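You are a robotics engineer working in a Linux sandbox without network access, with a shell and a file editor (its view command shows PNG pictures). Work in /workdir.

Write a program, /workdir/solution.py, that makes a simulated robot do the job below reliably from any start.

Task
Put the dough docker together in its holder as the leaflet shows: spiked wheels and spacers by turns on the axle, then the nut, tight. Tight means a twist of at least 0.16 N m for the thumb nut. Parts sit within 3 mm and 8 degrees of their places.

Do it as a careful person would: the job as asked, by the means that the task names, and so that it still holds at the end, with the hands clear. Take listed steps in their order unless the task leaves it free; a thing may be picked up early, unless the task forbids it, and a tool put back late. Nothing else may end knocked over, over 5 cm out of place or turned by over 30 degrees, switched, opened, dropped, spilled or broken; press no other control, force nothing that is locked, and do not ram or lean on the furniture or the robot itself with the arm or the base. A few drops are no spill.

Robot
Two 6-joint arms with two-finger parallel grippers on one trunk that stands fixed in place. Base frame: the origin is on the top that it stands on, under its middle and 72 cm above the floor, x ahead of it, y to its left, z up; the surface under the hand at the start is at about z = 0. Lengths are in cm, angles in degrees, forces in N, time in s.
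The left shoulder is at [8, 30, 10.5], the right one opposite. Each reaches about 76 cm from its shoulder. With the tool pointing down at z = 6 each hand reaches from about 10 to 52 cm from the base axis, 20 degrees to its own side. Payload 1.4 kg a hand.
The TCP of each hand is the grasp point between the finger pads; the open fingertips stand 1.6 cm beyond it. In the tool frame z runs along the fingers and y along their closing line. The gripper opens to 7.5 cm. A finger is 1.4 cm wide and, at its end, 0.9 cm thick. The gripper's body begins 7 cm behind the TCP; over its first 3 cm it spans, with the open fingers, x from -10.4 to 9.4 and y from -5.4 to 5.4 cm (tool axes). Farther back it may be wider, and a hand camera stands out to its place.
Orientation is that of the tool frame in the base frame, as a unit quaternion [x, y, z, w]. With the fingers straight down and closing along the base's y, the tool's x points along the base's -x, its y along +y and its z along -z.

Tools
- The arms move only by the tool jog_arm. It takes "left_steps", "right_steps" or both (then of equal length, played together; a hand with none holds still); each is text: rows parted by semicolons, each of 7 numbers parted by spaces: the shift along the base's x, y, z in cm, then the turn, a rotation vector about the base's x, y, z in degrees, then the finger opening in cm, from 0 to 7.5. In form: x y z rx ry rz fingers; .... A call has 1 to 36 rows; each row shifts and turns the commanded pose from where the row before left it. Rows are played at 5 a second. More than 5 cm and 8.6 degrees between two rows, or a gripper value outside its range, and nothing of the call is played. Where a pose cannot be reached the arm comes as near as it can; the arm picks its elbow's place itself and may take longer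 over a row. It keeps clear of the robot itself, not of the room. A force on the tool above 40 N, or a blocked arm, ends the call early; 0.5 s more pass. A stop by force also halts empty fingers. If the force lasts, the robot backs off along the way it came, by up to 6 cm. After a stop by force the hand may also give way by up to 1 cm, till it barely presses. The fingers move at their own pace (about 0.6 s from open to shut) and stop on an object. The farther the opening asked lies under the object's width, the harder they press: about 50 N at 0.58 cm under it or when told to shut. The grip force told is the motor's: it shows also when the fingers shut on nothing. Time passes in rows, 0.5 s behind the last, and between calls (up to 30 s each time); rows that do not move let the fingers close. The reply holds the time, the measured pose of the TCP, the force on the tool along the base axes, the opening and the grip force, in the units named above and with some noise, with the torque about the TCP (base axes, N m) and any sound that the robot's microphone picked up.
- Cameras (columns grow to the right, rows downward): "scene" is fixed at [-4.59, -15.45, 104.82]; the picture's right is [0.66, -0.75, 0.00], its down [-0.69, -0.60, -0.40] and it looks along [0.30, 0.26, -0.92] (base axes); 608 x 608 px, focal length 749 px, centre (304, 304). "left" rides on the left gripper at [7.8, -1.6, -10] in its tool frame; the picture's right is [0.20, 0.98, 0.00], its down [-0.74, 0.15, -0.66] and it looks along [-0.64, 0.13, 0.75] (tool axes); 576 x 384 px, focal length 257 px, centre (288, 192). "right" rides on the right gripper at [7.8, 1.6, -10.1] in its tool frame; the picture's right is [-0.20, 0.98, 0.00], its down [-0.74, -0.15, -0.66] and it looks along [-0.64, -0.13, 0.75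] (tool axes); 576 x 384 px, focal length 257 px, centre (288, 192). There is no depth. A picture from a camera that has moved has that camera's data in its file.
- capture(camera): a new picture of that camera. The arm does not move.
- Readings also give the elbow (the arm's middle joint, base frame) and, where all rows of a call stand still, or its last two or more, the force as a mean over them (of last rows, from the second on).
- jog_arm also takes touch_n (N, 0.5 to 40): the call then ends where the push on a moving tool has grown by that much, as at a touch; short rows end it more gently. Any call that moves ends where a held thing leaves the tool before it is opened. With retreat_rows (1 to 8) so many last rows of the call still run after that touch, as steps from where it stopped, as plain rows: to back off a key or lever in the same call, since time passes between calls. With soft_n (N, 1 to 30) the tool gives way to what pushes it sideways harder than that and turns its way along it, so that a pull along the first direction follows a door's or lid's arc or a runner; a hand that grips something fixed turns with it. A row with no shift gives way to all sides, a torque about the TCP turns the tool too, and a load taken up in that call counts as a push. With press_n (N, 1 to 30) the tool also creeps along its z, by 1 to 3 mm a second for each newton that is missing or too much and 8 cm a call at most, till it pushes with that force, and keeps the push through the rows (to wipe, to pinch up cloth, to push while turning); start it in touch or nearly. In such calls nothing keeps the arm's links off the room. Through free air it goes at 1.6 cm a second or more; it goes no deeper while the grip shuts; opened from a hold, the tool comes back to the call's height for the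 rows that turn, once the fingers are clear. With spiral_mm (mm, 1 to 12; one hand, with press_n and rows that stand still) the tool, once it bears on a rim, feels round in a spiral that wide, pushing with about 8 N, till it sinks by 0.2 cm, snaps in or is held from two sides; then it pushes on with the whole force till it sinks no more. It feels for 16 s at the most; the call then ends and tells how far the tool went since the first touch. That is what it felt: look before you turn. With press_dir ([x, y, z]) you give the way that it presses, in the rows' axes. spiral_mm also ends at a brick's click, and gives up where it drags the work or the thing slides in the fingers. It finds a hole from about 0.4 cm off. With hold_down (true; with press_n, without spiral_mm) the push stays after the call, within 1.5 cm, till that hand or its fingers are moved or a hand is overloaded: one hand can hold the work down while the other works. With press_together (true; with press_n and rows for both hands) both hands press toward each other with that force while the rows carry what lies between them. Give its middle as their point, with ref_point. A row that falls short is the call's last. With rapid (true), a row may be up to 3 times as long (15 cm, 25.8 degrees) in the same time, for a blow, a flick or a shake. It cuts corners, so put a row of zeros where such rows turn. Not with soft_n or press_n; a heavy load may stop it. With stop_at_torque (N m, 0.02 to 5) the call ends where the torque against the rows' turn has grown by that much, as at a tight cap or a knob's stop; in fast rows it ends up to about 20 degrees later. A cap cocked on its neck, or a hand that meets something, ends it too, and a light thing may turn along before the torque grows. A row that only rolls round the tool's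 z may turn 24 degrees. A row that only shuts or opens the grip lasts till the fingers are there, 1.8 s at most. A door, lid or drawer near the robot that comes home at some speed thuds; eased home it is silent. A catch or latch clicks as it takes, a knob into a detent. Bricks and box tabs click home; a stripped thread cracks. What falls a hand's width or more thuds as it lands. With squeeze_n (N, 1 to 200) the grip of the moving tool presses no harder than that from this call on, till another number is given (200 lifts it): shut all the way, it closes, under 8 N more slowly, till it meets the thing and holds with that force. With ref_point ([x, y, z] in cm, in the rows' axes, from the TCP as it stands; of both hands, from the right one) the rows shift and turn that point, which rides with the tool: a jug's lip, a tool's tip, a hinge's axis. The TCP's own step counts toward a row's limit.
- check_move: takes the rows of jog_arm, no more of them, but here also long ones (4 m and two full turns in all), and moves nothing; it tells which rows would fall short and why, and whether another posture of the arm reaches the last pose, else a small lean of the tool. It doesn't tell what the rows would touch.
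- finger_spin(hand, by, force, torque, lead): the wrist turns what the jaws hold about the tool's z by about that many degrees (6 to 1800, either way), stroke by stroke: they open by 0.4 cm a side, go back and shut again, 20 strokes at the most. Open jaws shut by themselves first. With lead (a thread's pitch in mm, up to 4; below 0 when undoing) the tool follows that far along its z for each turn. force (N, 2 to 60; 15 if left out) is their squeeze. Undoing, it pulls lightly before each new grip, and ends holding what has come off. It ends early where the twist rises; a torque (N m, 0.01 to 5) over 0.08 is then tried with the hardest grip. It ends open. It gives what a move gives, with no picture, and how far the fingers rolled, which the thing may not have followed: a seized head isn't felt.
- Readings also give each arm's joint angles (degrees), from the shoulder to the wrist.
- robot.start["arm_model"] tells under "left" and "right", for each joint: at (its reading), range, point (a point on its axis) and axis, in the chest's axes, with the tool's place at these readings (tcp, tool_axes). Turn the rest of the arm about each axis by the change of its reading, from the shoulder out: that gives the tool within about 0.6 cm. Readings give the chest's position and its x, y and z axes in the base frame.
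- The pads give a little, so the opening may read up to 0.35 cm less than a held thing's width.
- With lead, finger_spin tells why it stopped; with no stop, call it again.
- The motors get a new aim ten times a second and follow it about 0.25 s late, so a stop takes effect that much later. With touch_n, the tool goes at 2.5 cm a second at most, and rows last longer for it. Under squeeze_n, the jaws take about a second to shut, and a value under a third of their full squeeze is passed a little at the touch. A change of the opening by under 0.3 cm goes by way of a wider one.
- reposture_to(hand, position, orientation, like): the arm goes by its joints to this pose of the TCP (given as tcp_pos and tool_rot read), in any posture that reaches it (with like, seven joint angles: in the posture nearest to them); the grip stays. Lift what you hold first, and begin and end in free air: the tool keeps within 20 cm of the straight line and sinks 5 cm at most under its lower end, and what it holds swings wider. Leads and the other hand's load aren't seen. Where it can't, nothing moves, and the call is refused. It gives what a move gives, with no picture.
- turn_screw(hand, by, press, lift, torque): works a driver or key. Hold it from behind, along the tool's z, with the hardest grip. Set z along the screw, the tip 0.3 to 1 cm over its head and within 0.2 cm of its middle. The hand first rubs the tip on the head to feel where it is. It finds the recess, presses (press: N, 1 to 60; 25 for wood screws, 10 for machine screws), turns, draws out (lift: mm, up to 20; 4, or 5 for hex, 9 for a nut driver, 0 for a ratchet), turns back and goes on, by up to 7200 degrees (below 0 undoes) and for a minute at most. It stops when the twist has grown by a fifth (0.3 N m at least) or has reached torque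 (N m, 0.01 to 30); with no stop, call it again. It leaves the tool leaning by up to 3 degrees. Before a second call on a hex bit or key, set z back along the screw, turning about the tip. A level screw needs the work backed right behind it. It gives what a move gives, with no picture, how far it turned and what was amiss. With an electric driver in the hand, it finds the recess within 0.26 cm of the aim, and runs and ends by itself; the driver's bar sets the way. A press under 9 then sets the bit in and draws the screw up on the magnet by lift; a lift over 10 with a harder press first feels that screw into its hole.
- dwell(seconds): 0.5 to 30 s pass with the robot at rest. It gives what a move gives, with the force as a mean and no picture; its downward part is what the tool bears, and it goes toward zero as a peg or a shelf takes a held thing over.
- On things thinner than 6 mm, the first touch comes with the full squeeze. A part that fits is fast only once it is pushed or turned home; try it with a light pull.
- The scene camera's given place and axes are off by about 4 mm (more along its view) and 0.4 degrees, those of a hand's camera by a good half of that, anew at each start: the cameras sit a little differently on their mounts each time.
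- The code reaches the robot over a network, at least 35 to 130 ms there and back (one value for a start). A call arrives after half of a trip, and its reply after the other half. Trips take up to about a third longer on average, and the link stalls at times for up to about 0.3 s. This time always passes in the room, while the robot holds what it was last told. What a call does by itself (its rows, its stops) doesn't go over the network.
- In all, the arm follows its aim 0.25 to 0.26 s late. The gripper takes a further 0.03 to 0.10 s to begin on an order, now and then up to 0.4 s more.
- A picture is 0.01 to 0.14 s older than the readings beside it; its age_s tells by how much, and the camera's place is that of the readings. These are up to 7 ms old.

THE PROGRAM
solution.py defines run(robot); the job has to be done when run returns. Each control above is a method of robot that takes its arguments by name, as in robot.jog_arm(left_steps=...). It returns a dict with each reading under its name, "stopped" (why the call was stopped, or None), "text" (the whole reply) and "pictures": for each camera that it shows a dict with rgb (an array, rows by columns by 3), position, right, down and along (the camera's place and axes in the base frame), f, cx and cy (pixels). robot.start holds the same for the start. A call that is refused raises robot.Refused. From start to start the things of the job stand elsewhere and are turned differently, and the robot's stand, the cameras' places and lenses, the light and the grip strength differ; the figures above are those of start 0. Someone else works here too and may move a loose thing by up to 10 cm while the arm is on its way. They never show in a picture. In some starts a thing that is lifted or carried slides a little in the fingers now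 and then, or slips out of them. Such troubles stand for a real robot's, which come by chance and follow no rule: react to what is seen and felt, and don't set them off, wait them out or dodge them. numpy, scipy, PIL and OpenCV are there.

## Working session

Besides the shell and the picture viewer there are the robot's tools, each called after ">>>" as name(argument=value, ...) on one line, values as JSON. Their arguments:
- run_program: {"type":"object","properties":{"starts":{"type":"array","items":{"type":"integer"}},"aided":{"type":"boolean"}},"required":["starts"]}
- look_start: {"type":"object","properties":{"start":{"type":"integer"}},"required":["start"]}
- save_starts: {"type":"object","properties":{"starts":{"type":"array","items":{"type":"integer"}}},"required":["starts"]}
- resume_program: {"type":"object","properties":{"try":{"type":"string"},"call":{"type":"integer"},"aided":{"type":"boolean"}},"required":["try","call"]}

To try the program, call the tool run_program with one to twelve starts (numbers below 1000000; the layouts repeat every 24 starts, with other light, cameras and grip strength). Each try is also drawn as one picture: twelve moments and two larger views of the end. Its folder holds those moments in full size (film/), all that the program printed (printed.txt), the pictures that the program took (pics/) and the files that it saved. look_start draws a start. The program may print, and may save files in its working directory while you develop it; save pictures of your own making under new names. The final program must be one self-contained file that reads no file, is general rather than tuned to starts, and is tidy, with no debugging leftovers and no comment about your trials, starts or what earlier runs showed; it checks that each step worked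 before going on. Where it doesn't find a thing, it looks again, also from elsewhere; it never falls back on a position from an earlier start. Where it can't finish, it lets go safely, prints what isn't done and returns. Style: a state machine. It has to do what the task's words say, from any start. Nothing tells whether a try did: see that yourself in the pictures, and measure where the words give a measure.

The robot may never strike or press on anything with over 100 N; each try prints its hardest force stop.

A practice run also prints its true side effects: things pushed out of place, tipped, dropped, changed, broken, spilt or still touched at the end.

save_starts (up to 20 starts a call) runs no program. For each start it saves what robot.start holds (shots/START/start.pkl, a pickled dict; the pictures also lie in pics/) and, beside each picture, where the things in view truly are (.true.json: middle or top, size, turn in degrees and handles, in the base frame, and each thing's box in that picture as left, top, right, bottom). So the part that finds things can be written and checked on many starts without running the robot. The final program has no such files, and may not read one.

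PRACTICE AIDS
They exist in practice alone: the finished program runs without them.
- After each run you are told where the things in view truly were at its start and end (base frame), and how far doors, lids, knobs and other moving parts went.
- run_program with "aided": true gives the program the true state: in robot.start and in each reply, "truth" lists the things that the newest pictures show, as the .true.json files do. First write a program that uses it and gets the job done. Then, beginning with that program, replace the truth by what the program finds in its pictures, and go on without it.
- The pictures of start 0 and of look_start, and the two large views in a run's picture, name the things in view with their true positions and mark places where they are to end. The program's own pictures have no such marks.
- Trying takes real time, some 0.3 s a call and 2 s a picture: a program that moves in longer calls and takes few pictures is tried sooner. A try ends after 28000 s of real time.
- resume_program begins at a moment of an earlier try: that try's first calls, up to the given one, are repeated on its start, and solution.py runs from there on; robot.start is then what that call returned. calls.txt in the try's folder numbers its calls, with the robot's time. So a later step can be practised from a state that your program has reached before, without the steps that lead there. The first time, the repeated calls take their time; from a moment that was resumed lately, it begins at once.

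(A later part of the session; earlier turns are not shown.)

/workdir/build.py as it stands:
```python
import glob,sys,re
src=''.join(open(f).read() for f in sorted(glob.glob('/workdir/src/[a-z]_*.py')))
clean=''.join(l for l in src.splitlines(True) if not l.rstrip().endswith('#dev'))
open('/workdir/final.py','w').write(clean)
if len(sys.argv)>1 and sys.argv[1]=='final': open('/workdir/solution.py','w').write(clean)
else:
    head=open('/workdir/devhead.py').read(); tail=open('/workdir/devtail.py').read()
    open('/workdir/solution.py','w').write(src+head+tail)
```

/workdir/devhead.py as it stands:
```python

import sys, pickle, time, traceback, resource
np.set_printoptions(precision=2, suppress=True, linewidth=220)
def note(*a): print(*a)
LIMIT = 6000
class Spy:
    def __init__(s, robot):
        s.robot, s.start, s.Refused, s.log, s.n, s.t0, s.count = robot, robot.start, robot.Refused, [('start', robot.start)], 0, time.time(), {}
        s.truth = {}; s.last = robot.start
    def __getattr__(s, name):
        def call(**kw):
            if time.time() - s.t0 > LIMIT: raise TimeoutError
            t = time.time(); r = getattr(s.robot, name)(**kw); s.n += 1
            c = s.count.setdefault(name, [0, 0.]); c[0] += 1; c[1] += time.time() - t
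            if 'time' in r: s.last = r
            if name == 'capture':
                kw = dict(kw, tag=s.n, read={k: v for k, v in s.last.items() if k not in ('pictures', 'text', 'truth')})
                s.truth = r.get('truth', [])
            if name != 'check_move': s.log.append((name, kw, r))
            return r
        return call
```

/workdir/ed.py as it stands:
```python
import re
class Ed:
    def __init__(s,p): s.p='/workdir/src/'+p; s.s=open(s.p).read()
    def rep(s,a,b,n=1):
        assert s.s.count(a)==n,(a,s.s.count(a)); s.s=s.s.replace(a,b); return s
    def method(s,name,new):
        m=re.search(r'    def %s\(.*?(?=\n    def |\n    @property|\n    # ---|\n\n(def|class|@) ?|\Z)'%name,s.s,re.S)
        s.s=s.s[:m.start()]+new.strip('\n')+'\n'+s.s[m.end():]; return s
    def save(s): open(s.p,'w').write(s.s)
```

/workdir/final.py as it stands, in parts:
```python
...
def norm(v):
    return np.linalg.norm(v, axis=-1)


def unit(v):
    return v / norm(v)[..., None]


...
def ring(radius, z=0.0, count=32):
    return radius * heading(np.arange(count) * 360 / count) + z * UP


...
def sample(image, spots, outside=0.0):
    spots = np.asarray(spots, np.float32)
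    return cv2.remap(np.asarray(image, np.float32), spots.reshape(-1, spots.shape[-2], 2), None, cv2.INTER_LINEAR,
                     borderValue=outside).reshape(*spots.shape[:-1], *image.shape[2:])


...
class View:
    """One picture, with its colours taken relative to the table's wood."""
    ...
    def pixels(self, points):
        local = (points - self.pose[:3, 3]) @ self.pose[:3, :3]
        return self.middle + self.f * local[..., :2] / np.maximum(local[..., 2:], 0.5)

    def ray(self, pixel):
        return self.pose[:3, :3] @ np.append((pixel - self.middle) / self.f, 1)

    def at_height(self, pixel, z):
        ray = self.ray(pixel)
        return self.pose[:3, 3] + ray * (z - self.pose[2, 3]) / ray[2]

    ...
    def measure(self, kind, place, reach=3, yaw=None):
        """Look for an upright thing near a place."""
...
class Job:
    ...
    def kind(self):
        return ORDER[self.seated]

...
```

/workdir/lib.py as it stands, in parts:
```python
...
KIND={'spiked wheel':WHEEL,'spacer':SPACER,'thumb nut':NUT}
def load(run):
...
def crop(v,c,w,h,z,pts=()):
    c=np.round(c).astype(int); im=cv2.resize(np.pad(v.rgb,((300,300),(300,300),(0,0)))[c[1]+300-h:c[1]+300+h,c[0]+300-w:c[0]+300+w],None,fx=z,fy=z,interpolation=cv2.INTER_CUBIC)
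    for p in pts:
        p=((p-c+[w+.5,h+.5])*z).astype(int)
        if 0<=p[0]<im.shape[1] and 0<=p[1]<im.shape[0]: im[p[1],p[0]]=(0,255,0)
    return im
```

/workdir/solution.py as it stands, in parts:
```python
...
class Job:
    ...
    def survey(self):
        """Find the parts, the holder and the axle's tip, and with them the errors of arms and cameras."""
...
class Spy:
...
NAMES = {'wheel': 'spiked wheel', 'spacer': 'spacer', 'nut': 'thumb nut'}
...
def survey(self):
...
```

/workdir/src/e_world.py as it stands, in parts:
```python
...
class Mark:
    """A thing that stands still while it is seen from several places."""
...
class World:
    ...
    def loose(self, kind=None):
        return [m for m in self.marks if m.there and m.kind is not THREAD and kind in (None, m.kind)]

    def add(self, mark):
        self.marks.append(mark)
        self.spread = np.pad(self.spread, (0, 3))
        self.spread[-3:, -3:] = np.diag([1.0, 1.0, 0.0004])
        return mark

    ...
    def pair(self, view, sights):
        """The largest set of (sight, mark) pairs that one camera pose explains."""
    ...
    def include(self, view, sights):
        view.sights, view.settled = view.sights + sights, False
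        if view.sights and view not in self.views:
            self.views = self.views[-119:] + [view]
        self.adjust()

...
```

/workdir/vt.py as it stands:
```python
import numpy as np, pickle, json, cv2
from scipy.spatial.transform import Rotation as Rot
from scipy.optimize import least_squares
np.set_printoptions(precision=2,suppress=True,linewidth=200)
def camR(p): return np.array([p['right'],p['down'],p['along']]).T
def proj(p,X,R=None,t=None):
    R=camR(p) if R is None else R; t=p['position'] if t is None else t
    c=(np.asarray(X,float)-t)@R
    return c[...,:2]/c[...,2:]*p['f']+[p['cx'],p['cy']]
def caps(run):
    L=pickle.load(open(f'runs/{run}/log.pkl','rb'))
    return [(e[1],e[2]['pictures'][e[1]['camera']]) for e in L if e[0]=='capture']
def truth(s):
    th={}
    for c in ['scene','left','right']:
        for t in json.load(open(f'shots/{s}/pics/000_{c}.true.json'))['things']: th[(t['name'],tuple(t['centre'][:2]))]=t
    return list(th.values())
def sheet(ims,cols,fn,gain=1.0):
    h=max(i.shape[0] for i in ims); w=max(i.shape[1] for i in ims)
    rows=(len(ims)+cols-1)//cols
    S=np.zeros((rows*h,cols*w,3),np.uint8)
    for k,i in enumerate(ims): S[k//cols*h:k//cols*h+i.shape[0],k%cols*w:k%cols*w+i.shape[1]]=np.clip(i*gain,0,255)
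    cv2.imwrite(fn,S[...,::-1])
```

View /workdir/v/scenes.png

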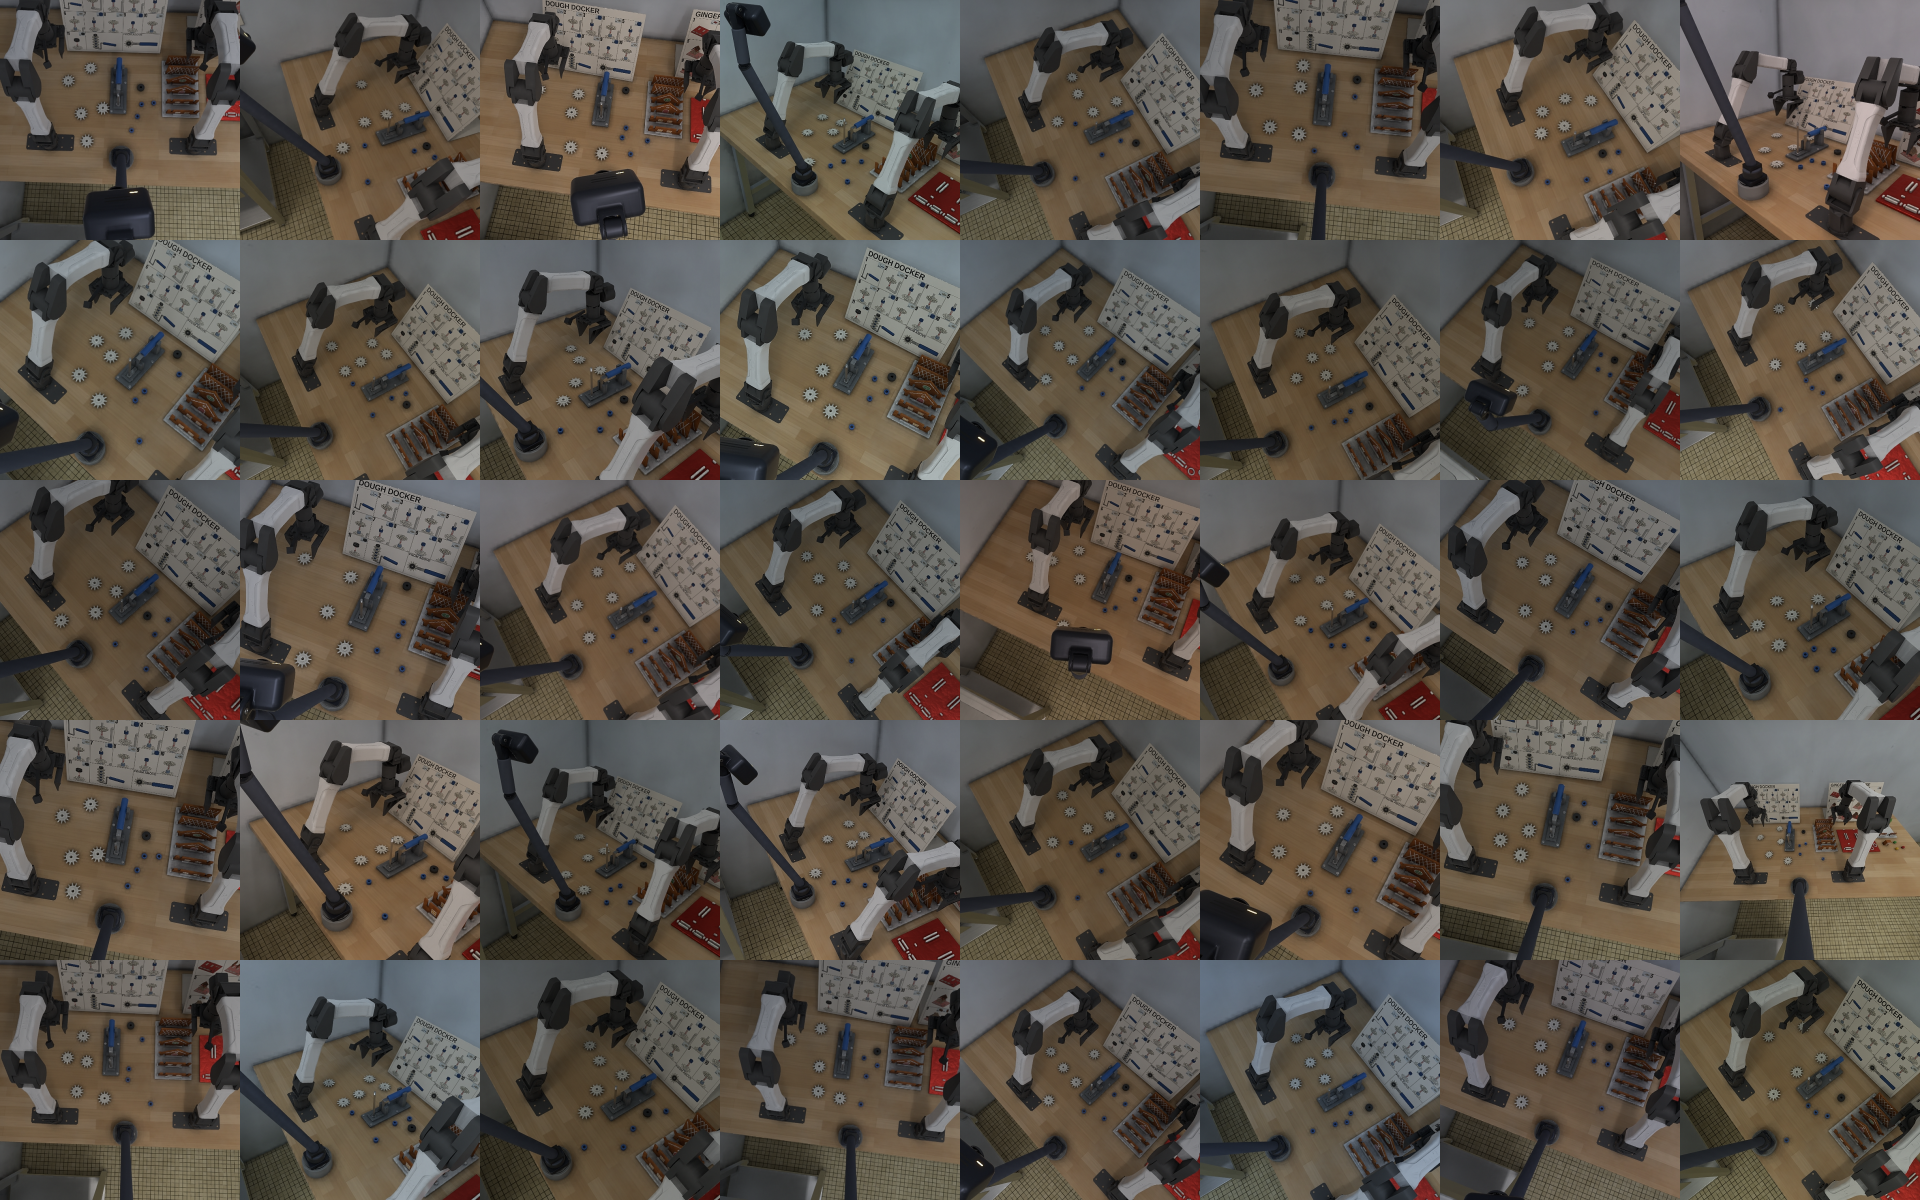

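```bash
cd /workdir; cat > t17.py <<'E'
from lib import *
import vt, os
ims=[]
for s in [18,48,60,66,73,80,83]:
    st=pickle.load(open(f'shots/{s}/start.pkl','rb')); p=st['pictures']['scene']
    v=View('scene',p); v.rgb=p['rgb']; T=vt.truth(s)
    parts=[t for t in T if t['name'] in KIND]
    for g in v.parts():
        d=min([norm(v.pixels(np.array(t['centre']))-g.pixel) for t in parts if KIND[t['name']] is g.kind],default=99)
        if d>=10 and g.fit>g.kind.sure_fit:
            print(s,g.kind.name,'fit %.2f d %.1f'%(g.fit,d),g.pixel,v.at_height(g.pixel,.7))
            if d>20: ims.append(crop(v,g.pixel,40,40,4))
vt.sheet(ims,6,'v/fp.png',1.5)
E
python t17.py
```

```text
18 nut fit 0.84 d 186.5 [213.88 223.23] [40.39 37.57  0.7 ]
48 nut fit 0.84 d 243.0 [120.2 163.7] [40.71 34.26  0.7 ]
60 nut fit 0.84 d 204.5 [241.97 197.78] [37.9  38.48  0.7 ]
66 nut fit 0.84 d 196.2 [305.3  193.61] [38.48 38.04  0.7 ]
73 wheel fit 0.89 d 10.2 [358.01 326.55] [31.63 18.96  0.7 ]
73 wheel fit 0.75 d 10.2 [399.68 302.78] [41.28 19.76  0.7 ]
73 spacer fit 0.92 d 10.5 [366.63 497.31] [11.85 -7.83  0.7 ]
73 spacer fit 0.92 d 11.2 [463.8  396.03] [34.64 -2.16  0.7 ]
73 spacer fit 0.91 d 11.2 [521.99 399.95] [41.03 -7.58  0.7 ]
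73 nut fit 0.94 d 10.9 [490.81 379.12] [40.46 -1.97  0.7 ]
80 nut fit 0.84 d 210.9 [126.16 213.59] [35.55 33.96  0.7 ]
83 nut fit 0.88 d 230.2 [166.45 212.37] [36.92 33.17  0.7 ]
```

View /workdir/v/fp.png

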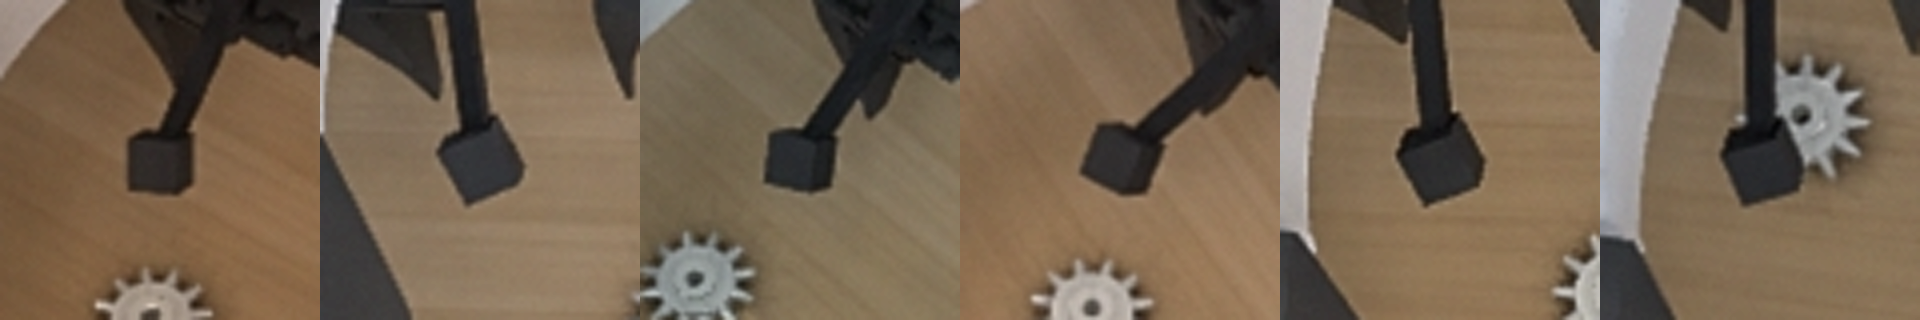

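```bash
cd /workdir; cp -r src src_c7; python - <<'E'
from ed import *
Ed('e_world.py').method('absorb','''
    def absorb(self, view):
        """Bring the marks up to date with a picture of the table."""
        sights = view.parts()
        pairs = self.pair(view, sights)
        for sight, mark in pairs:
            sight.mark = mark
        self.include(view, [sight for sight, _ in pairs])
        for sight, mark in pairs:
            sight.pixel = view.measure(mark.kind, view.at_height(sight.pixel, mark.place[2]), 1, sight.yaw).pixel
            mark.yaw, mark.sightings = sight.yaw, mark.sightings + 1
        trusted = view.camera == "scene" or sum(v.camera == view.camera for v in self.views) > 2
        missed, fresh = [mark for mark in self.loose() if all(mark is not m for _, m in pairs)], []
        for sight in sights:
            steep = unit(view.ray(sight.pixel))[2] < (-0.25 if view.camera == "scene" else -0.5)
            if steep and not sight.mark and sight.fit > sight.kind.sure_fit:
                place = view.at_height(sight.pixel, sight.kind.height / 2)
                if trusted or all(m.kind is not sight.kind or norm(m.place - place) > 10 for m in missed):
                    sight.mark = self.add(Mark(sight.kind, place, sight.yaw))
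                    fresh.append(sight)
        for mark in missed if trusted else []:
            spots = view.pixels(mark.place + ring(0.6 * mark.kind.core))
            replaced = any(norm(s.mark.place - mark.place) < s.kind.radius + mark.kind.core for s in fresh)
            mark.there = not replaced and sample(view.wood & (view.hidden == 0), spots).mean() < 0.8
        self.include(view, fresh)
''').save()
Ed('h_job.py').method('well_gripped','''
    def well_gripped(self):
        """A wheel that is only to be laid elsewhere may also be held between its spikes."""
        least, most = self.kind.widths
        return (least if self.plan.direct else min(least, 2 * self.kind.core - 0.5)) < self.plan.arm.width < most
''').save()
E
grep -n "well_gripped\|direct" src/h_job.py; cat exp_near.py | head -30; ls runs/036_start55
```

```text
46:    direct: bool
145:    def well_gripped(self):
148:        return (least if self.plan.direct else min(least, 2 * self.kind.core - 0.5)) < self.plan.arm.width < most
154:        if sight.fit < 0.78 or not self.well_gripped():
195:    def plans(self, mark, direct, least_spare):
209:                    plan = Plan(mark, arm, azimuths[k], lean, direct[arm, lean] and seen[k])
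212:                    rated.append((merit[k] - strain[k] + plan.direct + seen[k] - 1.5 * repeats, plan))
265:        """Pick a part, an arm and a direction.  Parts near the axle go first, as the stack will be in their way."""
271:        direct = {(arm, lean): lean in THREADING_LEANS and len(self.entries(arm, lean)) > 8
275:                for plan in self.plans(mark, direct, least_spare):
279:                        note("plan", plan.mark.place, plan.arm.hand, plan.azimuth, plan.lean, plan.direct, plan.dev)  #dev
298:        self.plan.direct = False
325:        if not self.well_gripped():
328:        if plan.direct:
333:        return State.THREAD if plan.direct else State.SET_DOWN
459:        if not self.well_gripped():
511:            if self.held is not None and not arm.lost and self.well_gripped():

def run(robot):
    job = Job(Spy(robot)); L, R = job.arms; out0 = sys.stdout; sys.stdout = open("out.txt", "w")
    job.survey(); R.park(); L.park()
    job.world.marks, keep = job.world.marks, job.world.loose()
    sys.stdout = out0
    for m in keep: m.there = False
    job.room.find_obstacles()
    direct = {(arm, lean): False for arm in job.arms for lean in LEANS}
    for x, y in ((9.8, 20.2), (15.2, 36), (16, 30), (14, 24), (12, 40), (6, 17), (1, 20), (3.8, -6.5), (4, 8), (8, 0), (0, 10), (0, 13), (14, -28), (10, -20)):
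        mark = Mark(WHEEL, np.array([x, y, 0.7])); out = None; n = 0; why = []
        for least in (-0.1, -0.7):
            for plan in job.plans(mark, direct, least):
                grasp, plan.arm.opening = grasp_pose(mark.place, plan.azimuth, plan.lean), 7.2; n += 1
                if plan.arm.allowed(plan.arm.route(grasp) + plan.arm.descent(grasp), 0.4): out = plan; break
                why.append((plan.arm.hand[0], float(plan.azimuth), plan.lean, plan.arm.verdict[25:150]))
            if out: break
        print(x, y, n, out and (out.arm.hand, out.azimuth, out.lean, out.dev))
        for w in why[:2]: print('      ', w)
calls.txt
film
film.png
log.pkl
out.txt
pics
printed.txt
solution.py
```

```bash
cd /workdir; python build.py; cat > exp_survey.py <<'E'

def run(robot):
    out = sys.stdout; sys.stdout = open('out.txt', 'w', buffering=1); spy = Spy(robot); job = Job(spy)
    blind = robot.start['pictures']['scene']['position'][2] > 100
    if blind:
        parts = View.parts
        View.parts = lambda v: [] if v.camera == 'scene' else parts(v)
    try:
        state = job.survey()
        T = {}
        for e in spy.log:
            for t in (e[1] if e[0] == 'start' else e[2]).get('truth', []): T[t['name'], tuple(np.round(t['centre'][:2]))] = t
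        sys.stdout = out
        print('blind', blind, state, 'tip', job.tip.place, job.tip.sightings)
        for m in job.world.loose():
            d = min([np.array(t['centre'][:2]) - m.place[:2] for t in T.values() if t['name'] == NAMES[m.kind.name]], key=norm)
            print('  ', m.kind.name, m.sightings, m.place[:2], d)
    except Exception: traceback.print_exc(file=out)
    finally: pickle.dump(spy.log, open('log.pkl', 'wb'))
E
cat exp_survey.py >> solution.py
```

```text
(no output)
```

>>> run_program(starts=[55,79,73,74,68,62,80,83], aided=true)

```text
start 55: the program ran to its end; ended at 104 s after 58 calls; force stops 0; side effects: none; picture: runs/039_start55/film.png
truly, at the start (base frame, cm): spiked wheel middle [16.8, 7.7, 0.7], turned 22.0 degrees; spacer middle [30.2, -5.1, 0.6], turned -39.0 degrees; spiked wheel middle [21.7, 21.3, 0.7], turned -151.0 degrees; spacer middle [17.7, -16.4, 0.6], turned 164.0 degrees; spiked wheel middle [32.6, 13.9, 0.7], turned 177.0 degrees; spacer middle [28.6, -0.4, 0.6], turned -150.0 degrees; spiked wheel middle [36.9, 30.6, 0.7], turned -39.0 degrees; spacer middle [21.6, -0.7, 0.6], turned -124.0 degrees; spiked wheel middle [45.7, 16.2, 0.7], turned -171.0 degrees; thumb nut middle [41.5, -3.8, 0.9], turned -70.0 degrees; window gable middle [38.5, -20.0, 5.7], turned -90.0 degrees; roof panel middle [43.0, -20.0, 4.9], turned -90.0 degrees; door gable middle [34.0, -20.0, 5.7], turned -90.0 degrees; roof panel middle [47.5, -20.0, 4.9], turned -90.0 degrees; large panel holder middle [36.3, -20.0, 1.0], turned -90.0 degrees; gingerbread wall middle [29.5, -20.0, 3.3], turned -90.0 degrees
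truly, at the end (base frame, cm): spiked wheel middle [16.8, 7.7, 0.7], turned 22.0 degrees; spacer middle [30.2, -5.1, 0.6], turned -39.0 degrees; spiked wheel middle [21.7, 21.3, 0.7], turned -151.0 degrees; spiked wheel middle [32.6, 13.9, 0.7], turned 177.0 degrees; spacer middle [28.6, -0.4, 0.6], turned -150.0 degrees; spiked wheel middle [36.9, 30.6, 0.7], turned -39.0 degrees; spacer middle [21.6, -0.7, 0.6], turned -124.0 degrees; spiked wheel middle [45.7, 16.2, 0.7], turned -171.0 degrees; thumb nut middle [41.5, -3.8, 0.9], turned -70.0 degrees; docker frame middle [36.7, 7.0, 8.3], turned 0.0 degrees; gingerbread wall middle [25.0, -20.0, 3.3], turned -90.0 degrees; gingerbread wall middle [29.5, -20.0, 3.3], turned -90.0 degrees; door gable middle [34.0, -20.0, 5.7], turned -90.0 degrees; window gable middle [38.5, -20.0, 5.7], turned -90.0 degrees; large panel holder middle [36.3, -20.0, 1.0], turned -90.0 degrees; roof panel middle [43.0, -20.0, 4.9], turned -90.0 degrees
blind False State.CHOOSE tip [27.96  6.93 15.32] 5
   wheel 7 [16.8   7.63] [0.   0.07]
   wheel 8 [21.72 21.24] [-0.02  0.06]
   wheel 10 [37.   30.61] [-0.1  -0.01]
   spacer 10 [21.58 -0.72] [0.02 0.02]
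   spacer 14 [28.6  -0.48] [0.   0.08]
   spacer 15 [30.14 -5.22] [0.06 0.12]
   nut 14 [41.54 -3.92] [-0.04  0.12]
   wheel 9 [32.58 13.92] [ 0.02 -0.02]
   wheel 9 [45.72 16.17] [-0.02  0.03]
   spacer 5 [ 17.67 -16.47] [0.03 0.07]

start 79: the program ran to its end; ended at 108 s after 58 calls; force stops 0; side effects: none; picture: runs/039_start79/film.png
truly, at the start (base frame, cm): spiked wheel middle [16.8, 7.7, 0.7], turned 22.0 degrees; spacer middle [30.2, -5.1, 0.6], turned -39.0 degrees; spiked wheel middle [21.7, 21.3, 0.7], turned -151.0 degrees; spacer middle [17.7, -16.4, 0.6], turned 164.0 degrees; spiked wheel middle [32.6, 13.9, 0.7], turned 177.0 degrees; spacer middle [28.6, -0.4, 0.6], turned -150.0 degrees; spiked wheel middle [36.9, 30.6, 0.7], turned -39.0 degrees; spacer middle [21.6, -0.7, 0.6], turned -124.0 degrees; spiked wheel middle [45.7, 16.2, 0.7], turned -171.0 degrees; thumb nut middle [41.5, -3.8, 0.9], turned -70.0 degrees; window gable middle [38.5, -20.0, 5.7], turned -90.0 degrees; roof panel middle [43.0, -20.0, 4.9], turned -90.0 degrees; door gable middle [34.0, -20.0, 5.7], turned -90.0 degrees; roof panel middle [47.5, -20.0, 4.9], turned -90.0 degrees; large panel holder middle [36.3, -20.0, 1.0], turned -90.0 degrees; gingerbread wall middle [29.5, -20.0, 3.3], turned -90.0 degrees
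truly, at the end (base frame, cm): spiked wheel middle [16.8, 7.7, 0.7], turned 22.0 degrees; spacer middle [30.2, -5.1, 0.6], turned -39.0 degrees; spiked wheel middle [21.7, 21.3, 0.7], turned -151.0 degrees; spacer middle [17.7, -16.4, 0.6], turned 164.0 degrees; spiked wheel middle [32.6, 13.9, 0.7], turned 177.0 degrees; spacer middle [28.6, -0.4, 0.6], turned -150.0 degrees; spiked wheel middle [36.9, 30.6, 0.7], turned -39.0 degrees; spacer middle [21.6, -0.7, 0.6], turned -124.0 degrees; spiked wheel middle [45.7, 16.2, 0.7], turned -171.0 degrees; thumb nut middle [41.5, -3.8, 0.9], turned -70.0 degrees; docker frame middle [36.7, 7.0, 8.3], turned 0.0 degrees; gingerbread wall middle [25.0, -20.0, 3.3], turned -90.0 degrees; gingerbread wall middle [29.5, -20.0, 3.3], turned -90.0 degrees; door gable middle [34.0, -20.0, 5.7], turned -90.0 degrees; window gable middle [38.5, -20.0, 5.7], turned -90.0 degrees; large panel holder middle [36.3, -20.0, 1.0], turned -90.0 degrees
blind False State.CHOOSE tip [28.09  7.14 15.31] 6
   wheel 7 [16.87  7.8 ] [-0.07 -0.1 ]
   wheel 8 [21.75 21.42] [-0.05 -0.12]
   wheel 9 [32.63 14.13] [-0.03 -0.23]
   wheel 9 [36.99 30.8 ] [-0.09 -0.2 ]
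   wheel 9 [45.73 16.43] [-0.03 -0.23]
   nut 15 [41.65 -3.66] [-0.15 -0.14]
   spacer 13 [28.72 -0.26] [-0.12 -0.14]
   spacer 13 [30.29 -4.99] [-0.09 -0.11]
   spacer 10 [21.7  -0.52] [-0.1  -0.18]
   spacer 6 [ 17.88 -16.32] [-0.18 -0.08]

start 73: the program ran to its end; ended at 106 s after 58 calls; force stops 0; side effects: none; picture: runs/039_start73/film.png
truly, at the start (base frame, cm): spiked wheel middle [8.6, 8.4, 0.7], turned 52.0 degrees; spacer middle [17.4, 6.1, 0.6], turned 22.0 degrees; spiked wheel middle [28.8, 38.7, 0.7], turned -46.0 degrees; spacer middle [12.6, -8.9, 0.6], turned -123.0 degrees; spiked wheel middle [32.5, 17.5, 0.7], turned -76.0 degrees; spacer middle [35.3, -3.6, 0.6], turned 121.0 degrees; spiked wheel middle [21.8, 17.1, 0.7], turned 110.0 degrees; spacer middle [41.6, -9.0, 0.6], turned -88.0 degrees; spiked wheel middle [42.1, 18.2, 0.7], turned 170.0 degrees; thumb nut middle [41.0, -3.5, 0.9], turned -79.0 degrees; window gable middle [38.5, -20.0, 5.7], turned -90.0 degrees; roof panel middle [43.0, -20.0, 4.9], turned -90.0 degrees; door gable middle [34.0, -20.0, 5.7], turned -90.0 degrees; roof panel middle [47.5, -20.0, 4.9], turned -90.0 degrees; large panel holder middle [36.3, -20.0, 1.0], turned -90.0 degrees; gingerbread wall middle [29.5, -20.0, 3.3], turned -90.0 degrees
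truly, at the end (base frame, cm): spiked wheel middle [8.6, 8.4, 0.7], turned 52.0 degrees; spacer middle [17.4, 6.1, 0.6], turned 22.0 degrees; spiked wheel middle [28.8, 38.7, 0.7], turned -46.0 degrees; spacer middle [12.6, -8.9, 0.6], turned -123.0 degrees; spiked wheel middle [32.5, 17.5, 0.7], turned -76.0 degrees; spacer middle [35.3, -3.6, 0.6], turned 121.0 degrees; spiked wheel middle [21.8, 17.1, 0.7], turned 110.0 degrees; spacer middle [41.6, -9.0, 0.6], turned -88.0 degrees; spiked wheel middle [42.1, 18.2, 0.7], turned 170.0 degrees; thumb nut middle [41.0, -3.5, 0.9], turned -79.0 degrees; docker frame middle [36.7, 7.0, 8.3], turned 0.0 degrees; gingerbread wall middle [25.0, -20.0, 3.3], turned -90.0 degrees; gingerbread wall middle [29.5, -20.0, 3.3], turned -90.0 degrees; door gable middle [34.0, -20.0, 5.7], turned -90.0 degrees; window gable middle [38.5, -20.0, 5.7], turned -90.0 degrees; large panel holder middle [36.3, -20.0, 1.0], turned -90.0 degrees
blind False State.CHOOSE tip [27.39  7.01 15.3 ] 6
   wheel 8 [21.16 17.14] [ 0.64 -0.04]
   wheel 8 [28.03 38.7 ] [0.77 0.  ]
   wheel 11 [31.83 17.55] [ 0.67 -0.05]
   wheel 8 [41.45 18.23] [ 0.65 -0.03]
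   spacer 6 [12.01 -8.9 ] [0.59 0.  ]
   spacer 8 [16.77  6.09] [0.63 0.01]
   spacer 14 [34.76 -3.49] [ 0.54 -0.11]
   spacer 13 [41.05 -8.98] [ 0.55 -0.02]
   nut 15 [40.4  -3.44] [ 0.6  -0.06]
   wheel 4 [7.99 8.34] [0.61 0.06]

start 74: the program ran to its end; ended at 102 s after 55 calls; force stops 0; side effects: none; picture: runs/039_start74/film.png
truly, at the start (base frame, cm): spiked wheel middle [12.2, 4.5, 0.7], turned -86.0 degrees; spacer middle [13.6, -7.2, 0.6], turned -29.0 degrees; spiked wheel middle [13.0, 17.5, 0.7], turned -39.0 degrees; spacer middle [20.3, -13.7, 0.6], turned 71.0 degrees; spiked wheel middle [28.4, 20.0, 0.7], turned -85.0 degrees; spacer middle [20.2, -3.0, 0.6], turned 66.0 degrees; spiked wheel middle [37.6, 36.4, 0.7], turned -41.0 degrees; spacer middle [24.7, -4.2, 0.6], turned 66.0 degrees; spiked wheel middle [37.9, 18.6, 0.7], turned 148.0 degrees; thumb nut middle [42.5, -2.2, 0.9], turned 31.0 degrees; window gable middle [38.5, -20.0, 5.7], turned -90.0 degrees; roof panel middle [43.0, -20.0, 4.9], turned -90.0 degrees; door gable middle [34.0, -20.0, 5.7], turned -90.0 degrees; roof panel middle [47.5, -20.0, 4.9], turned -90.0 degrees; large panel holder middle [36.3, -20.0, 1.0], turned -90.0 degrees; gingerbread wall middle [29.5, -20.0, 3.3], turned -90.0 degrees
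truly, at the end (base frame, cm): spiked wheel middle [12.2, 4.5, 0.7], turned -86.0 degrees; spacer middle [13.6, -7.2, 0.6], turned -29.0 degrees; spiked wheel middle [13.0, 17.5, 0.7], turned -39.0 degrees; spiked wheel middle [28.4, 20.0, 0.7], turned -85.0 degrees; spacer middle [20.2, -3.0, 0.6], turned 66.0 degrees; spiked wheel middle [37.6, 36.4, 0.7], turned -41.0 degrees; spacer middle [24.7, -4.2, 0.6], turned 66.0 degrees; spiked wheel middle [37.9, 18.6, 0.7], turned 148.0 degrees; thumb nut middle [42.5, -2.2, 0.9], turned 31.0 degrees; docker frame middle [36.7, 7.0, 8.3], turned 0.0 degrees; gingerbread wall middle [25.0, -20.0, 3.3], turned -90.0 degrees; gingerbread wall middle [29.5, -20.0, 3.3], turned -90.0 degrees; door gable middle [34.0, -20.0, 5.7], turned -90.0 degrees; window gable middle [38.5, -20.0, 5.7], turned -90.0 degrees; large panel holder middle [36.3, -20.0, 1.0], turned -90.0 degrees; roof panel middle [43.0, -20.0, 4.9], turned -90.0 degrees
blind False State.CHOOSE tip [27.95  7.31 15.31] 5
   wheel 5 [12.18  4.74] [ 0.02 -0.24]
   wheel 10 [28.33 20.31] [ 0.07 -0.31]
   wheel 9 [37.83 18.95] [ 0.07 -0.35]
   wheel 7 [37.49 36.83] [ 0.11 -0.43]
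   spacer 6 [13.61 -6.92] [-0.01 -0.28]
   spacer 11 [20.22 -2.73] [-0.02 -0.27]
   spacer 8 [ 20.37 -13.38] [-0.07 -0.32]
   spacer 12 [24.76 -3.9 ] [-0.06 -0.3 ]
   nut 11 [42.6  -1.83] [-0.1  -0.37]
   wheel 3 [12.99 17.86] [ 0.01 -0.36]

start 68: the program ran to its end; ended at 103 s after 58 calls; force stops 0; side effects: none; picture: runs/039_start68/film.png
truly, at the start (base frame, cm): spiked wheel middle [1.9, 16.1, 0.7], turned -133.0 degrees; spacer middle [19.2, -1.3, 0.6], turned -160.0 degrees; spiked wheel middle [26.2, 45.0, 0.7], turned 99.0 degrees; spacer middle [16.2, 2.6, 0.6], turned -2.0 degrees; spiked wheel middle [25.3, 19.2, 0.7], turned -76.0 degrees; spacer middle [31.6, -8.0, 0.6], turned -103.0 degrees; spiked wheel middle [28.5, 35.0, 0.7], turned -29.0 degrees; spacer middle [26.9, -7.8, 0.6], turned 28.0 degrees; spiked wheel middle [38.8, 25.8, 0.7], turned -35.0 degrees; thumb nut middle [35.1, -1.3, 0.9], turned -24.0 degrees; roof panel middle [38.0, -20.0, 4.9], turned -90.0 degrees; roof panel middle [42.5, -20.0, 4.9], turned -90.0 degrees; window gable middle [33.5, -20.0, 5.7], turned -90.0 degrees; door gable middle [29.0, -20.0, 5.7], turned -90.0 degrees; large panel holder middle [31.3, -20.0, 1.0], turned -90.0 degrees; gingerbread wall middle [24.5, -20.0, 3.3], turned -90.0 degrees
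truly, at the end (base frame, cm): spiked wheel middle [1.9, 16.1, 0.7], turned -133.0 degrees; spiked wheel middle [26.2, 45.0, 0.7], turned 99.0 degrees; spacer middle [16.2, 2.6, 0.6], turned -2.0 degrees; spiked wheel middle [25.3, 19.2, 0.7], turned -76.0 degrees; spacer middle [31.6, -8.0, 0.6], turned -103.0 degrees; spiked wheel middle [28.5, 35.0, 0.7], turned -29.0 degrees; spacer middle [26.9, -7.8, 0.6], turned 28.0 degrees; spiked wheel middle [38.8, 25.8, 0.7], turned -35.0 degrees; thumb nut middle [35.1, -1.3, 0.9], turned -24.0 degrees; docker frame middle [31.7, 7.0, 8.3], turned 0.0 degrees; gingerbread wall middle [20.0, -20.0, 3.3], turned -90.0 degrees; gingerbread wall middle [24.5, -20.0, 3.3], turned -90.0 degrees; door gable middle [29.0, -20.0, 5.7], turned -90.0 degrees; window gable middle [33.5, -20.0, 5.7], turned -90.0 degrees; large panel holder middle [31.3, -20.0, 1.0], turned -90.0 degrees; roof panel middle [38.0, -20.0, 4.9], turned -90.0 degrees
blind True State.CHOOSE tip [22.86  6.93 15.36] 6
   wheel 9 [38.65 25.87] [ 0.15 -0.07]
   spacer 14 [26.95 -7.8 ] [-0.05 -0.  ]
   spacer 12 [31.65 -8.  ] [-0.05 -0.  ]
   spacer 10 [16.18  2.54] [0.02 0.06]
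   spacer 10 [19.2  -1.29] [ 0.   -0.01]
   wheel 6 [25.13 19.14] [0.17 0.06]
   wheel 8 [28.2  34.97] [0.3  0.03]
   nut 11 [35.1  -1.21] [-0.   -0.09]
   wheel 2 [ 1.79 15.89] [0.11 0.21]

start 62: the program ran to its end; ended at 100 s after 58 calls; force stops 0; side effects: none; picture: runs/039_start62/film.png
truly, at the start (base frame, cm): spiked wheel middle [22.9, 11.7, 0.7], turned 149.0 degrees; spacer middle [35.0, -13.5, 0.6], turned -121.0 degrees; spiked wheel middle [7.4, 14.4, 0.7], turned -118.0 degrees; spacer middle [16.7, -17.2, 0.6], turned 70.0 degrees; spiked wheel middle [32.4, 15.7, 0.7], turned -73.0 degrees; spacer middle [34.3, -7.6, 0.6], turned -160.0 degrees; spiked wheel middle [36.5, 31.8, 0.7], turned -97.0 degrees; spacer middle [41.2, -4.9, 0.6], turned -68.0 degrees; spiked wheel middle [43.1, 13.8, 0.7], turned -128.0 degrees; thumb nut middle [42.1, -11.6, 0.9], turned 3.0 degrees; window gable middle [38.5, -25.0, 5.7], turned -90.0 degrees; roof panel middle [43.0, -25.0, 4.9], turned -90.0 degrees; door gable middle [34.0, -25.0, 5.7], turned -90.0 degrees; roof panel middle [47.5, -25.0, 4.9], turned -90.0 degrees; large panel holder middle [36.3, -25.0, 1.0], turned -90.0 degrees; gingerbread wall middle [29.5, -25.0, 3.3], turned -90.0 degrees
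truly, at the end (base frame, cm): spiked wheel middle [22.9, 11.7, 0.7], turned 149.0 degrees; spacer middle [35.0, -13.5, 0.6], turned -121.0 degrees; spiked wheel middle [7.4, 14.4, 0.7], turned -118.0 degrees; spacer middle [16.7, -17.2, 0.6], turned 70.0 degrees; spiked wheel middle [32.4, 15.7, 0.7], turned -73.0 degrees; spacer middle [34.3, -7.6, 0.6], turned -160.0 degrees; spiked wheel middle [36.5, 31.8, 0.7], turned -97.0 degrees; spacer middle [41.2, -4.9, 0.6], turned -68.0 degrees; spiked wheel middle [43.1, 13.8, 0.7], turned -128.0 degrees; thumb nut middle [42.1, -11.6, 0.9], turned 3.0 degrees; docker frame middle [36.7, 2.0, 8.3], turned 0.0 degrees; gingerbread wall middle [25.0, -25.0, 3.3], turned -90.0 degrees; door gable middle [34.0, -25.0, 5.7], turned -90.0 degrees; gingerbread wall middle [29.5, -25.0, 3.3], turned -90.0 degrees; window gable middle [38.5, -25.0, 5.7], turned -90.0 degrees; large panel holder middle [36.3, -25.0, 1.0], turned -90.0 degrees
blind True State.CHOOSE tip [27.86  1.3  15.55] 3
   wheel 11 [32.23 15.28] [0.17 0.42]
   wheel 9 [36.4  31.36] [0.1  0.44]
   wheel 10 [42.88 13.31] [0.22 0.49]
   spacer 10 [ 34.53 -13.91] [0.47 0.41]
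   spacer 4 [ 16.29 -17.49] [0.41 0.29]
   nut 10 [ 41.71 -12.01] [0.39 0.41]
   wheel 8 [22.73 11.38] [0.17 0.32]
   spacer 10 [33.91 -8.06] [0.39 0.46]
   spacer 8 [40.87 -5.42] [0.33 0.52]
   wheel 2 [ 7.24 14.22] [0.16 0.18]

start 80: the program ran to its end; ended at 103 s after 58 calls; force stops 0; side effects: none; picture: runs/039_start80/film.png
truly, at the start (base frame, cm): spiked wheel middle [14.1, 9.2, 0.7], turned -86.0 degrees; spacer middle [22.4, -0.5, 0.6], turned 46.0 degrees; spiked wheel middle [16.6, 21.2, 0.7], turned -10.0 degrees; spacer middle [12.4, -10.5, 0.6], turned -19.0 degrees; spiked wheel middle [29.8, 17.5, 0.7], turned 157.0 degrees; spacer middle [40.5, -6.3, 0.6], turned -93.0 degrees; spiked wheel middle [31.2, 26.1, 0.7], turned 179.0 degrees; spacer middle [27.2, -0.8, 0.6], turned -91.0 degrees; spiked wheel middle [41.2, 19.8, 0.7], turned -49.0 degrees; thumb nut middle [46.6, -1.0, 0.9], turned -176.0 degrees; window gable middle [38.5, -20.0, 5.7], turned -90.0 degrees; roof panel middle [43.0, -20.0, 4.9], turned -90.0 degrees; door gable middle [34.0, -20.0, 5.7], turned -90.0 degrees; roof panel middle [47.5, -20.0, 4.9], turned -90.0 degrees; large panel holder middle [36.3, -20.0, 1.0], turned -90.0 degrees; gingerbread wall middle [29.5, -20.0, 3.3], turned -90.0 degrees
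truly, at the end (base frame, cm): spiked wheel middle [14.1, 9.2, 0.7], turned -86.0 degrees; spacer middle [22.4, -0.5, 0.6], turned 46.0 degrees; spiked wheel middle [16.6, 21.2, 0.7], turned -10.0 degrees; spacer middle [12.4, -10.5, 0.6], turned -19.0 degrees; spiked wheel middle [29.8, 17.5, 0.7], turned 157.0 degrees; spacer middle [40.5, -6.3, 0.6], turned -93.0 degrees; spiked wheel middle [31.2, 26.1, 0.7], turned 179.0 degrees; spiked wheel middle [41.2, 19.8, 0.7], turned -49.0 degrees; thumb nut middle [46.6, -1.0, 0.9], turned -176.0 degrees; docker frame middle [36.7, 7.0, 8.3], turned 0.0 degrees; gingerbread wall middle [25.0, -20.0, 3.3], turned -90.0 degrees; gingerbread wall middle [29.5, -20.0, 3.3], turned -90.0 degrees; door gable middle [34.0, -20.0, 5.7], turned -90.0 degrees; window gable middle [38.5, -20.0, 5.7], turned -90.0 degrees; large panel holder middle [36.3, -20.0, 1.0], turned -90.0 degrees; roof panel middle [43.0, -20.0, 4.9], turned -90.0 degrees
blind True State.CHOOSE tip [27.46  6.82 15.33] 5
   wheel 10 [29.45 17.37] [0.35 0.13]
   wheel 7 [30.93 25.9 ] [0.27 0.2 ]
   wheel 9 [40.87 19.57] [0.33 0.23]
   spacer 13 [26.57 -0.99] [0.63 0.19]
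   spacer 13 [39.91 -6.62] [0.59 0.32]
   spacer 10 [21.78 -0.62] [0.62 0.12]
   wheel 6 [13.62  9.2 ] [0.48 0.  ]
   spacer 4 [ 11.7  -10.47] [ 0.7  -0.03]
   nut 11 [46.06 -1.4 ] [0.54 0.4 ]
   wheel 4 [16.26 21.17] [0.34 0.03]

start 83: the program ran to its end; ended at 99 s after 58 calls; force stops 0; side effects: none; picture: runs/039_start83/film.png
truly, at the start (base frame, cm): spiked wheel middle [15.3, 6.4, 0.7], turned -169.0 degrees; spacer middle [14.0, -2.9, 0.6], turned 35.0 degrees; spiked wheel middle [17.1, 16.0, 0.7], turned -112.0 degrees; spacer middle [26.3, -3.8, 0.6], turned -97.0 degrees; spiked wheel middle [28.0, 17.1, 0.7], turned -86.0 degrees; spacer middle [34.3, -1.9, 0.6], turned 106.0 degrees; spiked wheel middle [38.3, 31.9, 0.7], turned 95.0 degrees; spacer middle [31.7, -8.0, 0.6], turned 179.0 degrees; spiked wheel middle [45.2, 18.9, 0.7], turned -16.0 degrees; thumb nut middle [37.9, -7.3, 0.9], turned -112.0 degrees; window gable middle [38.5, -20.0, 5.7], turned -90.0 degrees; roof panel middle [43.0, -20.0, 4.9], turned -90.0 degrees; door gable middle [34.0, -20.0, 5.7], turned -90.0 degrees; roof panel middle [47.5, -20.0, 4.9], turned -90.0 degrees; large panel holder middle [36.3, -20.0, 1.0], turned -90.0 degrees; gingerbread wall middle [29.5, -20.0, 3.3], turned -90.0 degrees
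truly, at the end (base frame, cm): spiked wheel middle [15.3, 6.4, 0.7], turned -169.0 degrees; spacer middle [14.0, -2.9, 0.6], turned 35.0 degrees; spiked wheel middle [17.1, 16.0, 0.7], turned -112.0 degrees; spiked wheel middle [28.0, 17.1, 0.7], turned -86.0 degrees; spacer middle [34.3, -1.9, 0.6], turned 106.0 degrees; spiked wheel middle [38.3, 31.9, 0.7], turned 95.0 degrees; spacer middle [31.7, -8.0, 0.6], turned 179.0 degrees; spiked wheel middle [45.2, 18.9, 0.7], turned -16.0 degrees; thumb nut middle [37.9, -7.3, 0.9], turned -112.0 degrees; docker frame middle [36.7, 7.0, 8.3], turned 0.0 degrees; gingerbread wall middle [25.0, -20.0, 3.3], turned -90.0 degrees; gingerbread wall middle [29.5, -20.0, 3.3], turned -90.0 degrees; door gable middle [34.0, -20.0, 5.7], turned -90.0 degrees; window gable middle [38.5, -20.0, 5.7], turned -90.0 degrees; large panel holder middle [36.3, -20.0, 1.0], turned -90.0 degrees; roof panel middle [43.0, -20.0, 4.9], turned -90.0 degrees
blind True State.CHOOSE tip [28.09  6.72 15.34] 6
   wheel 10 [38.67 31.69] [-0.37  0.21]
   wheel 7 [45.47 18.51] [-0.27  0.39]
   spacer 13 [26.32 -4.  ] [-0.02  0.2 ]
   spacer 13 [31.67 -8.31] [0.03 0.31]
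   spacer 14 [34.34 -2.17] [-0.04  0.27]
   nut 14 [37.89 -7.58] [0.01 0.28]
   spacer 8 [13.93 -3.01] [0.07 0.11]
   wheel 7 [15.42  6.28] [-0.12  0.12]
   wheel 9 [28.21 16.96] [-0.21  0.14]
   wheel 6 [17.33 15.95] [-0.23  0.05]
```

```bash
cd /workdir; python build.py; du -sh runs; df -h . | tail -1
```

```text
4.3G	runs
/dev/vda        252G  6.0G   76G   8% /
```

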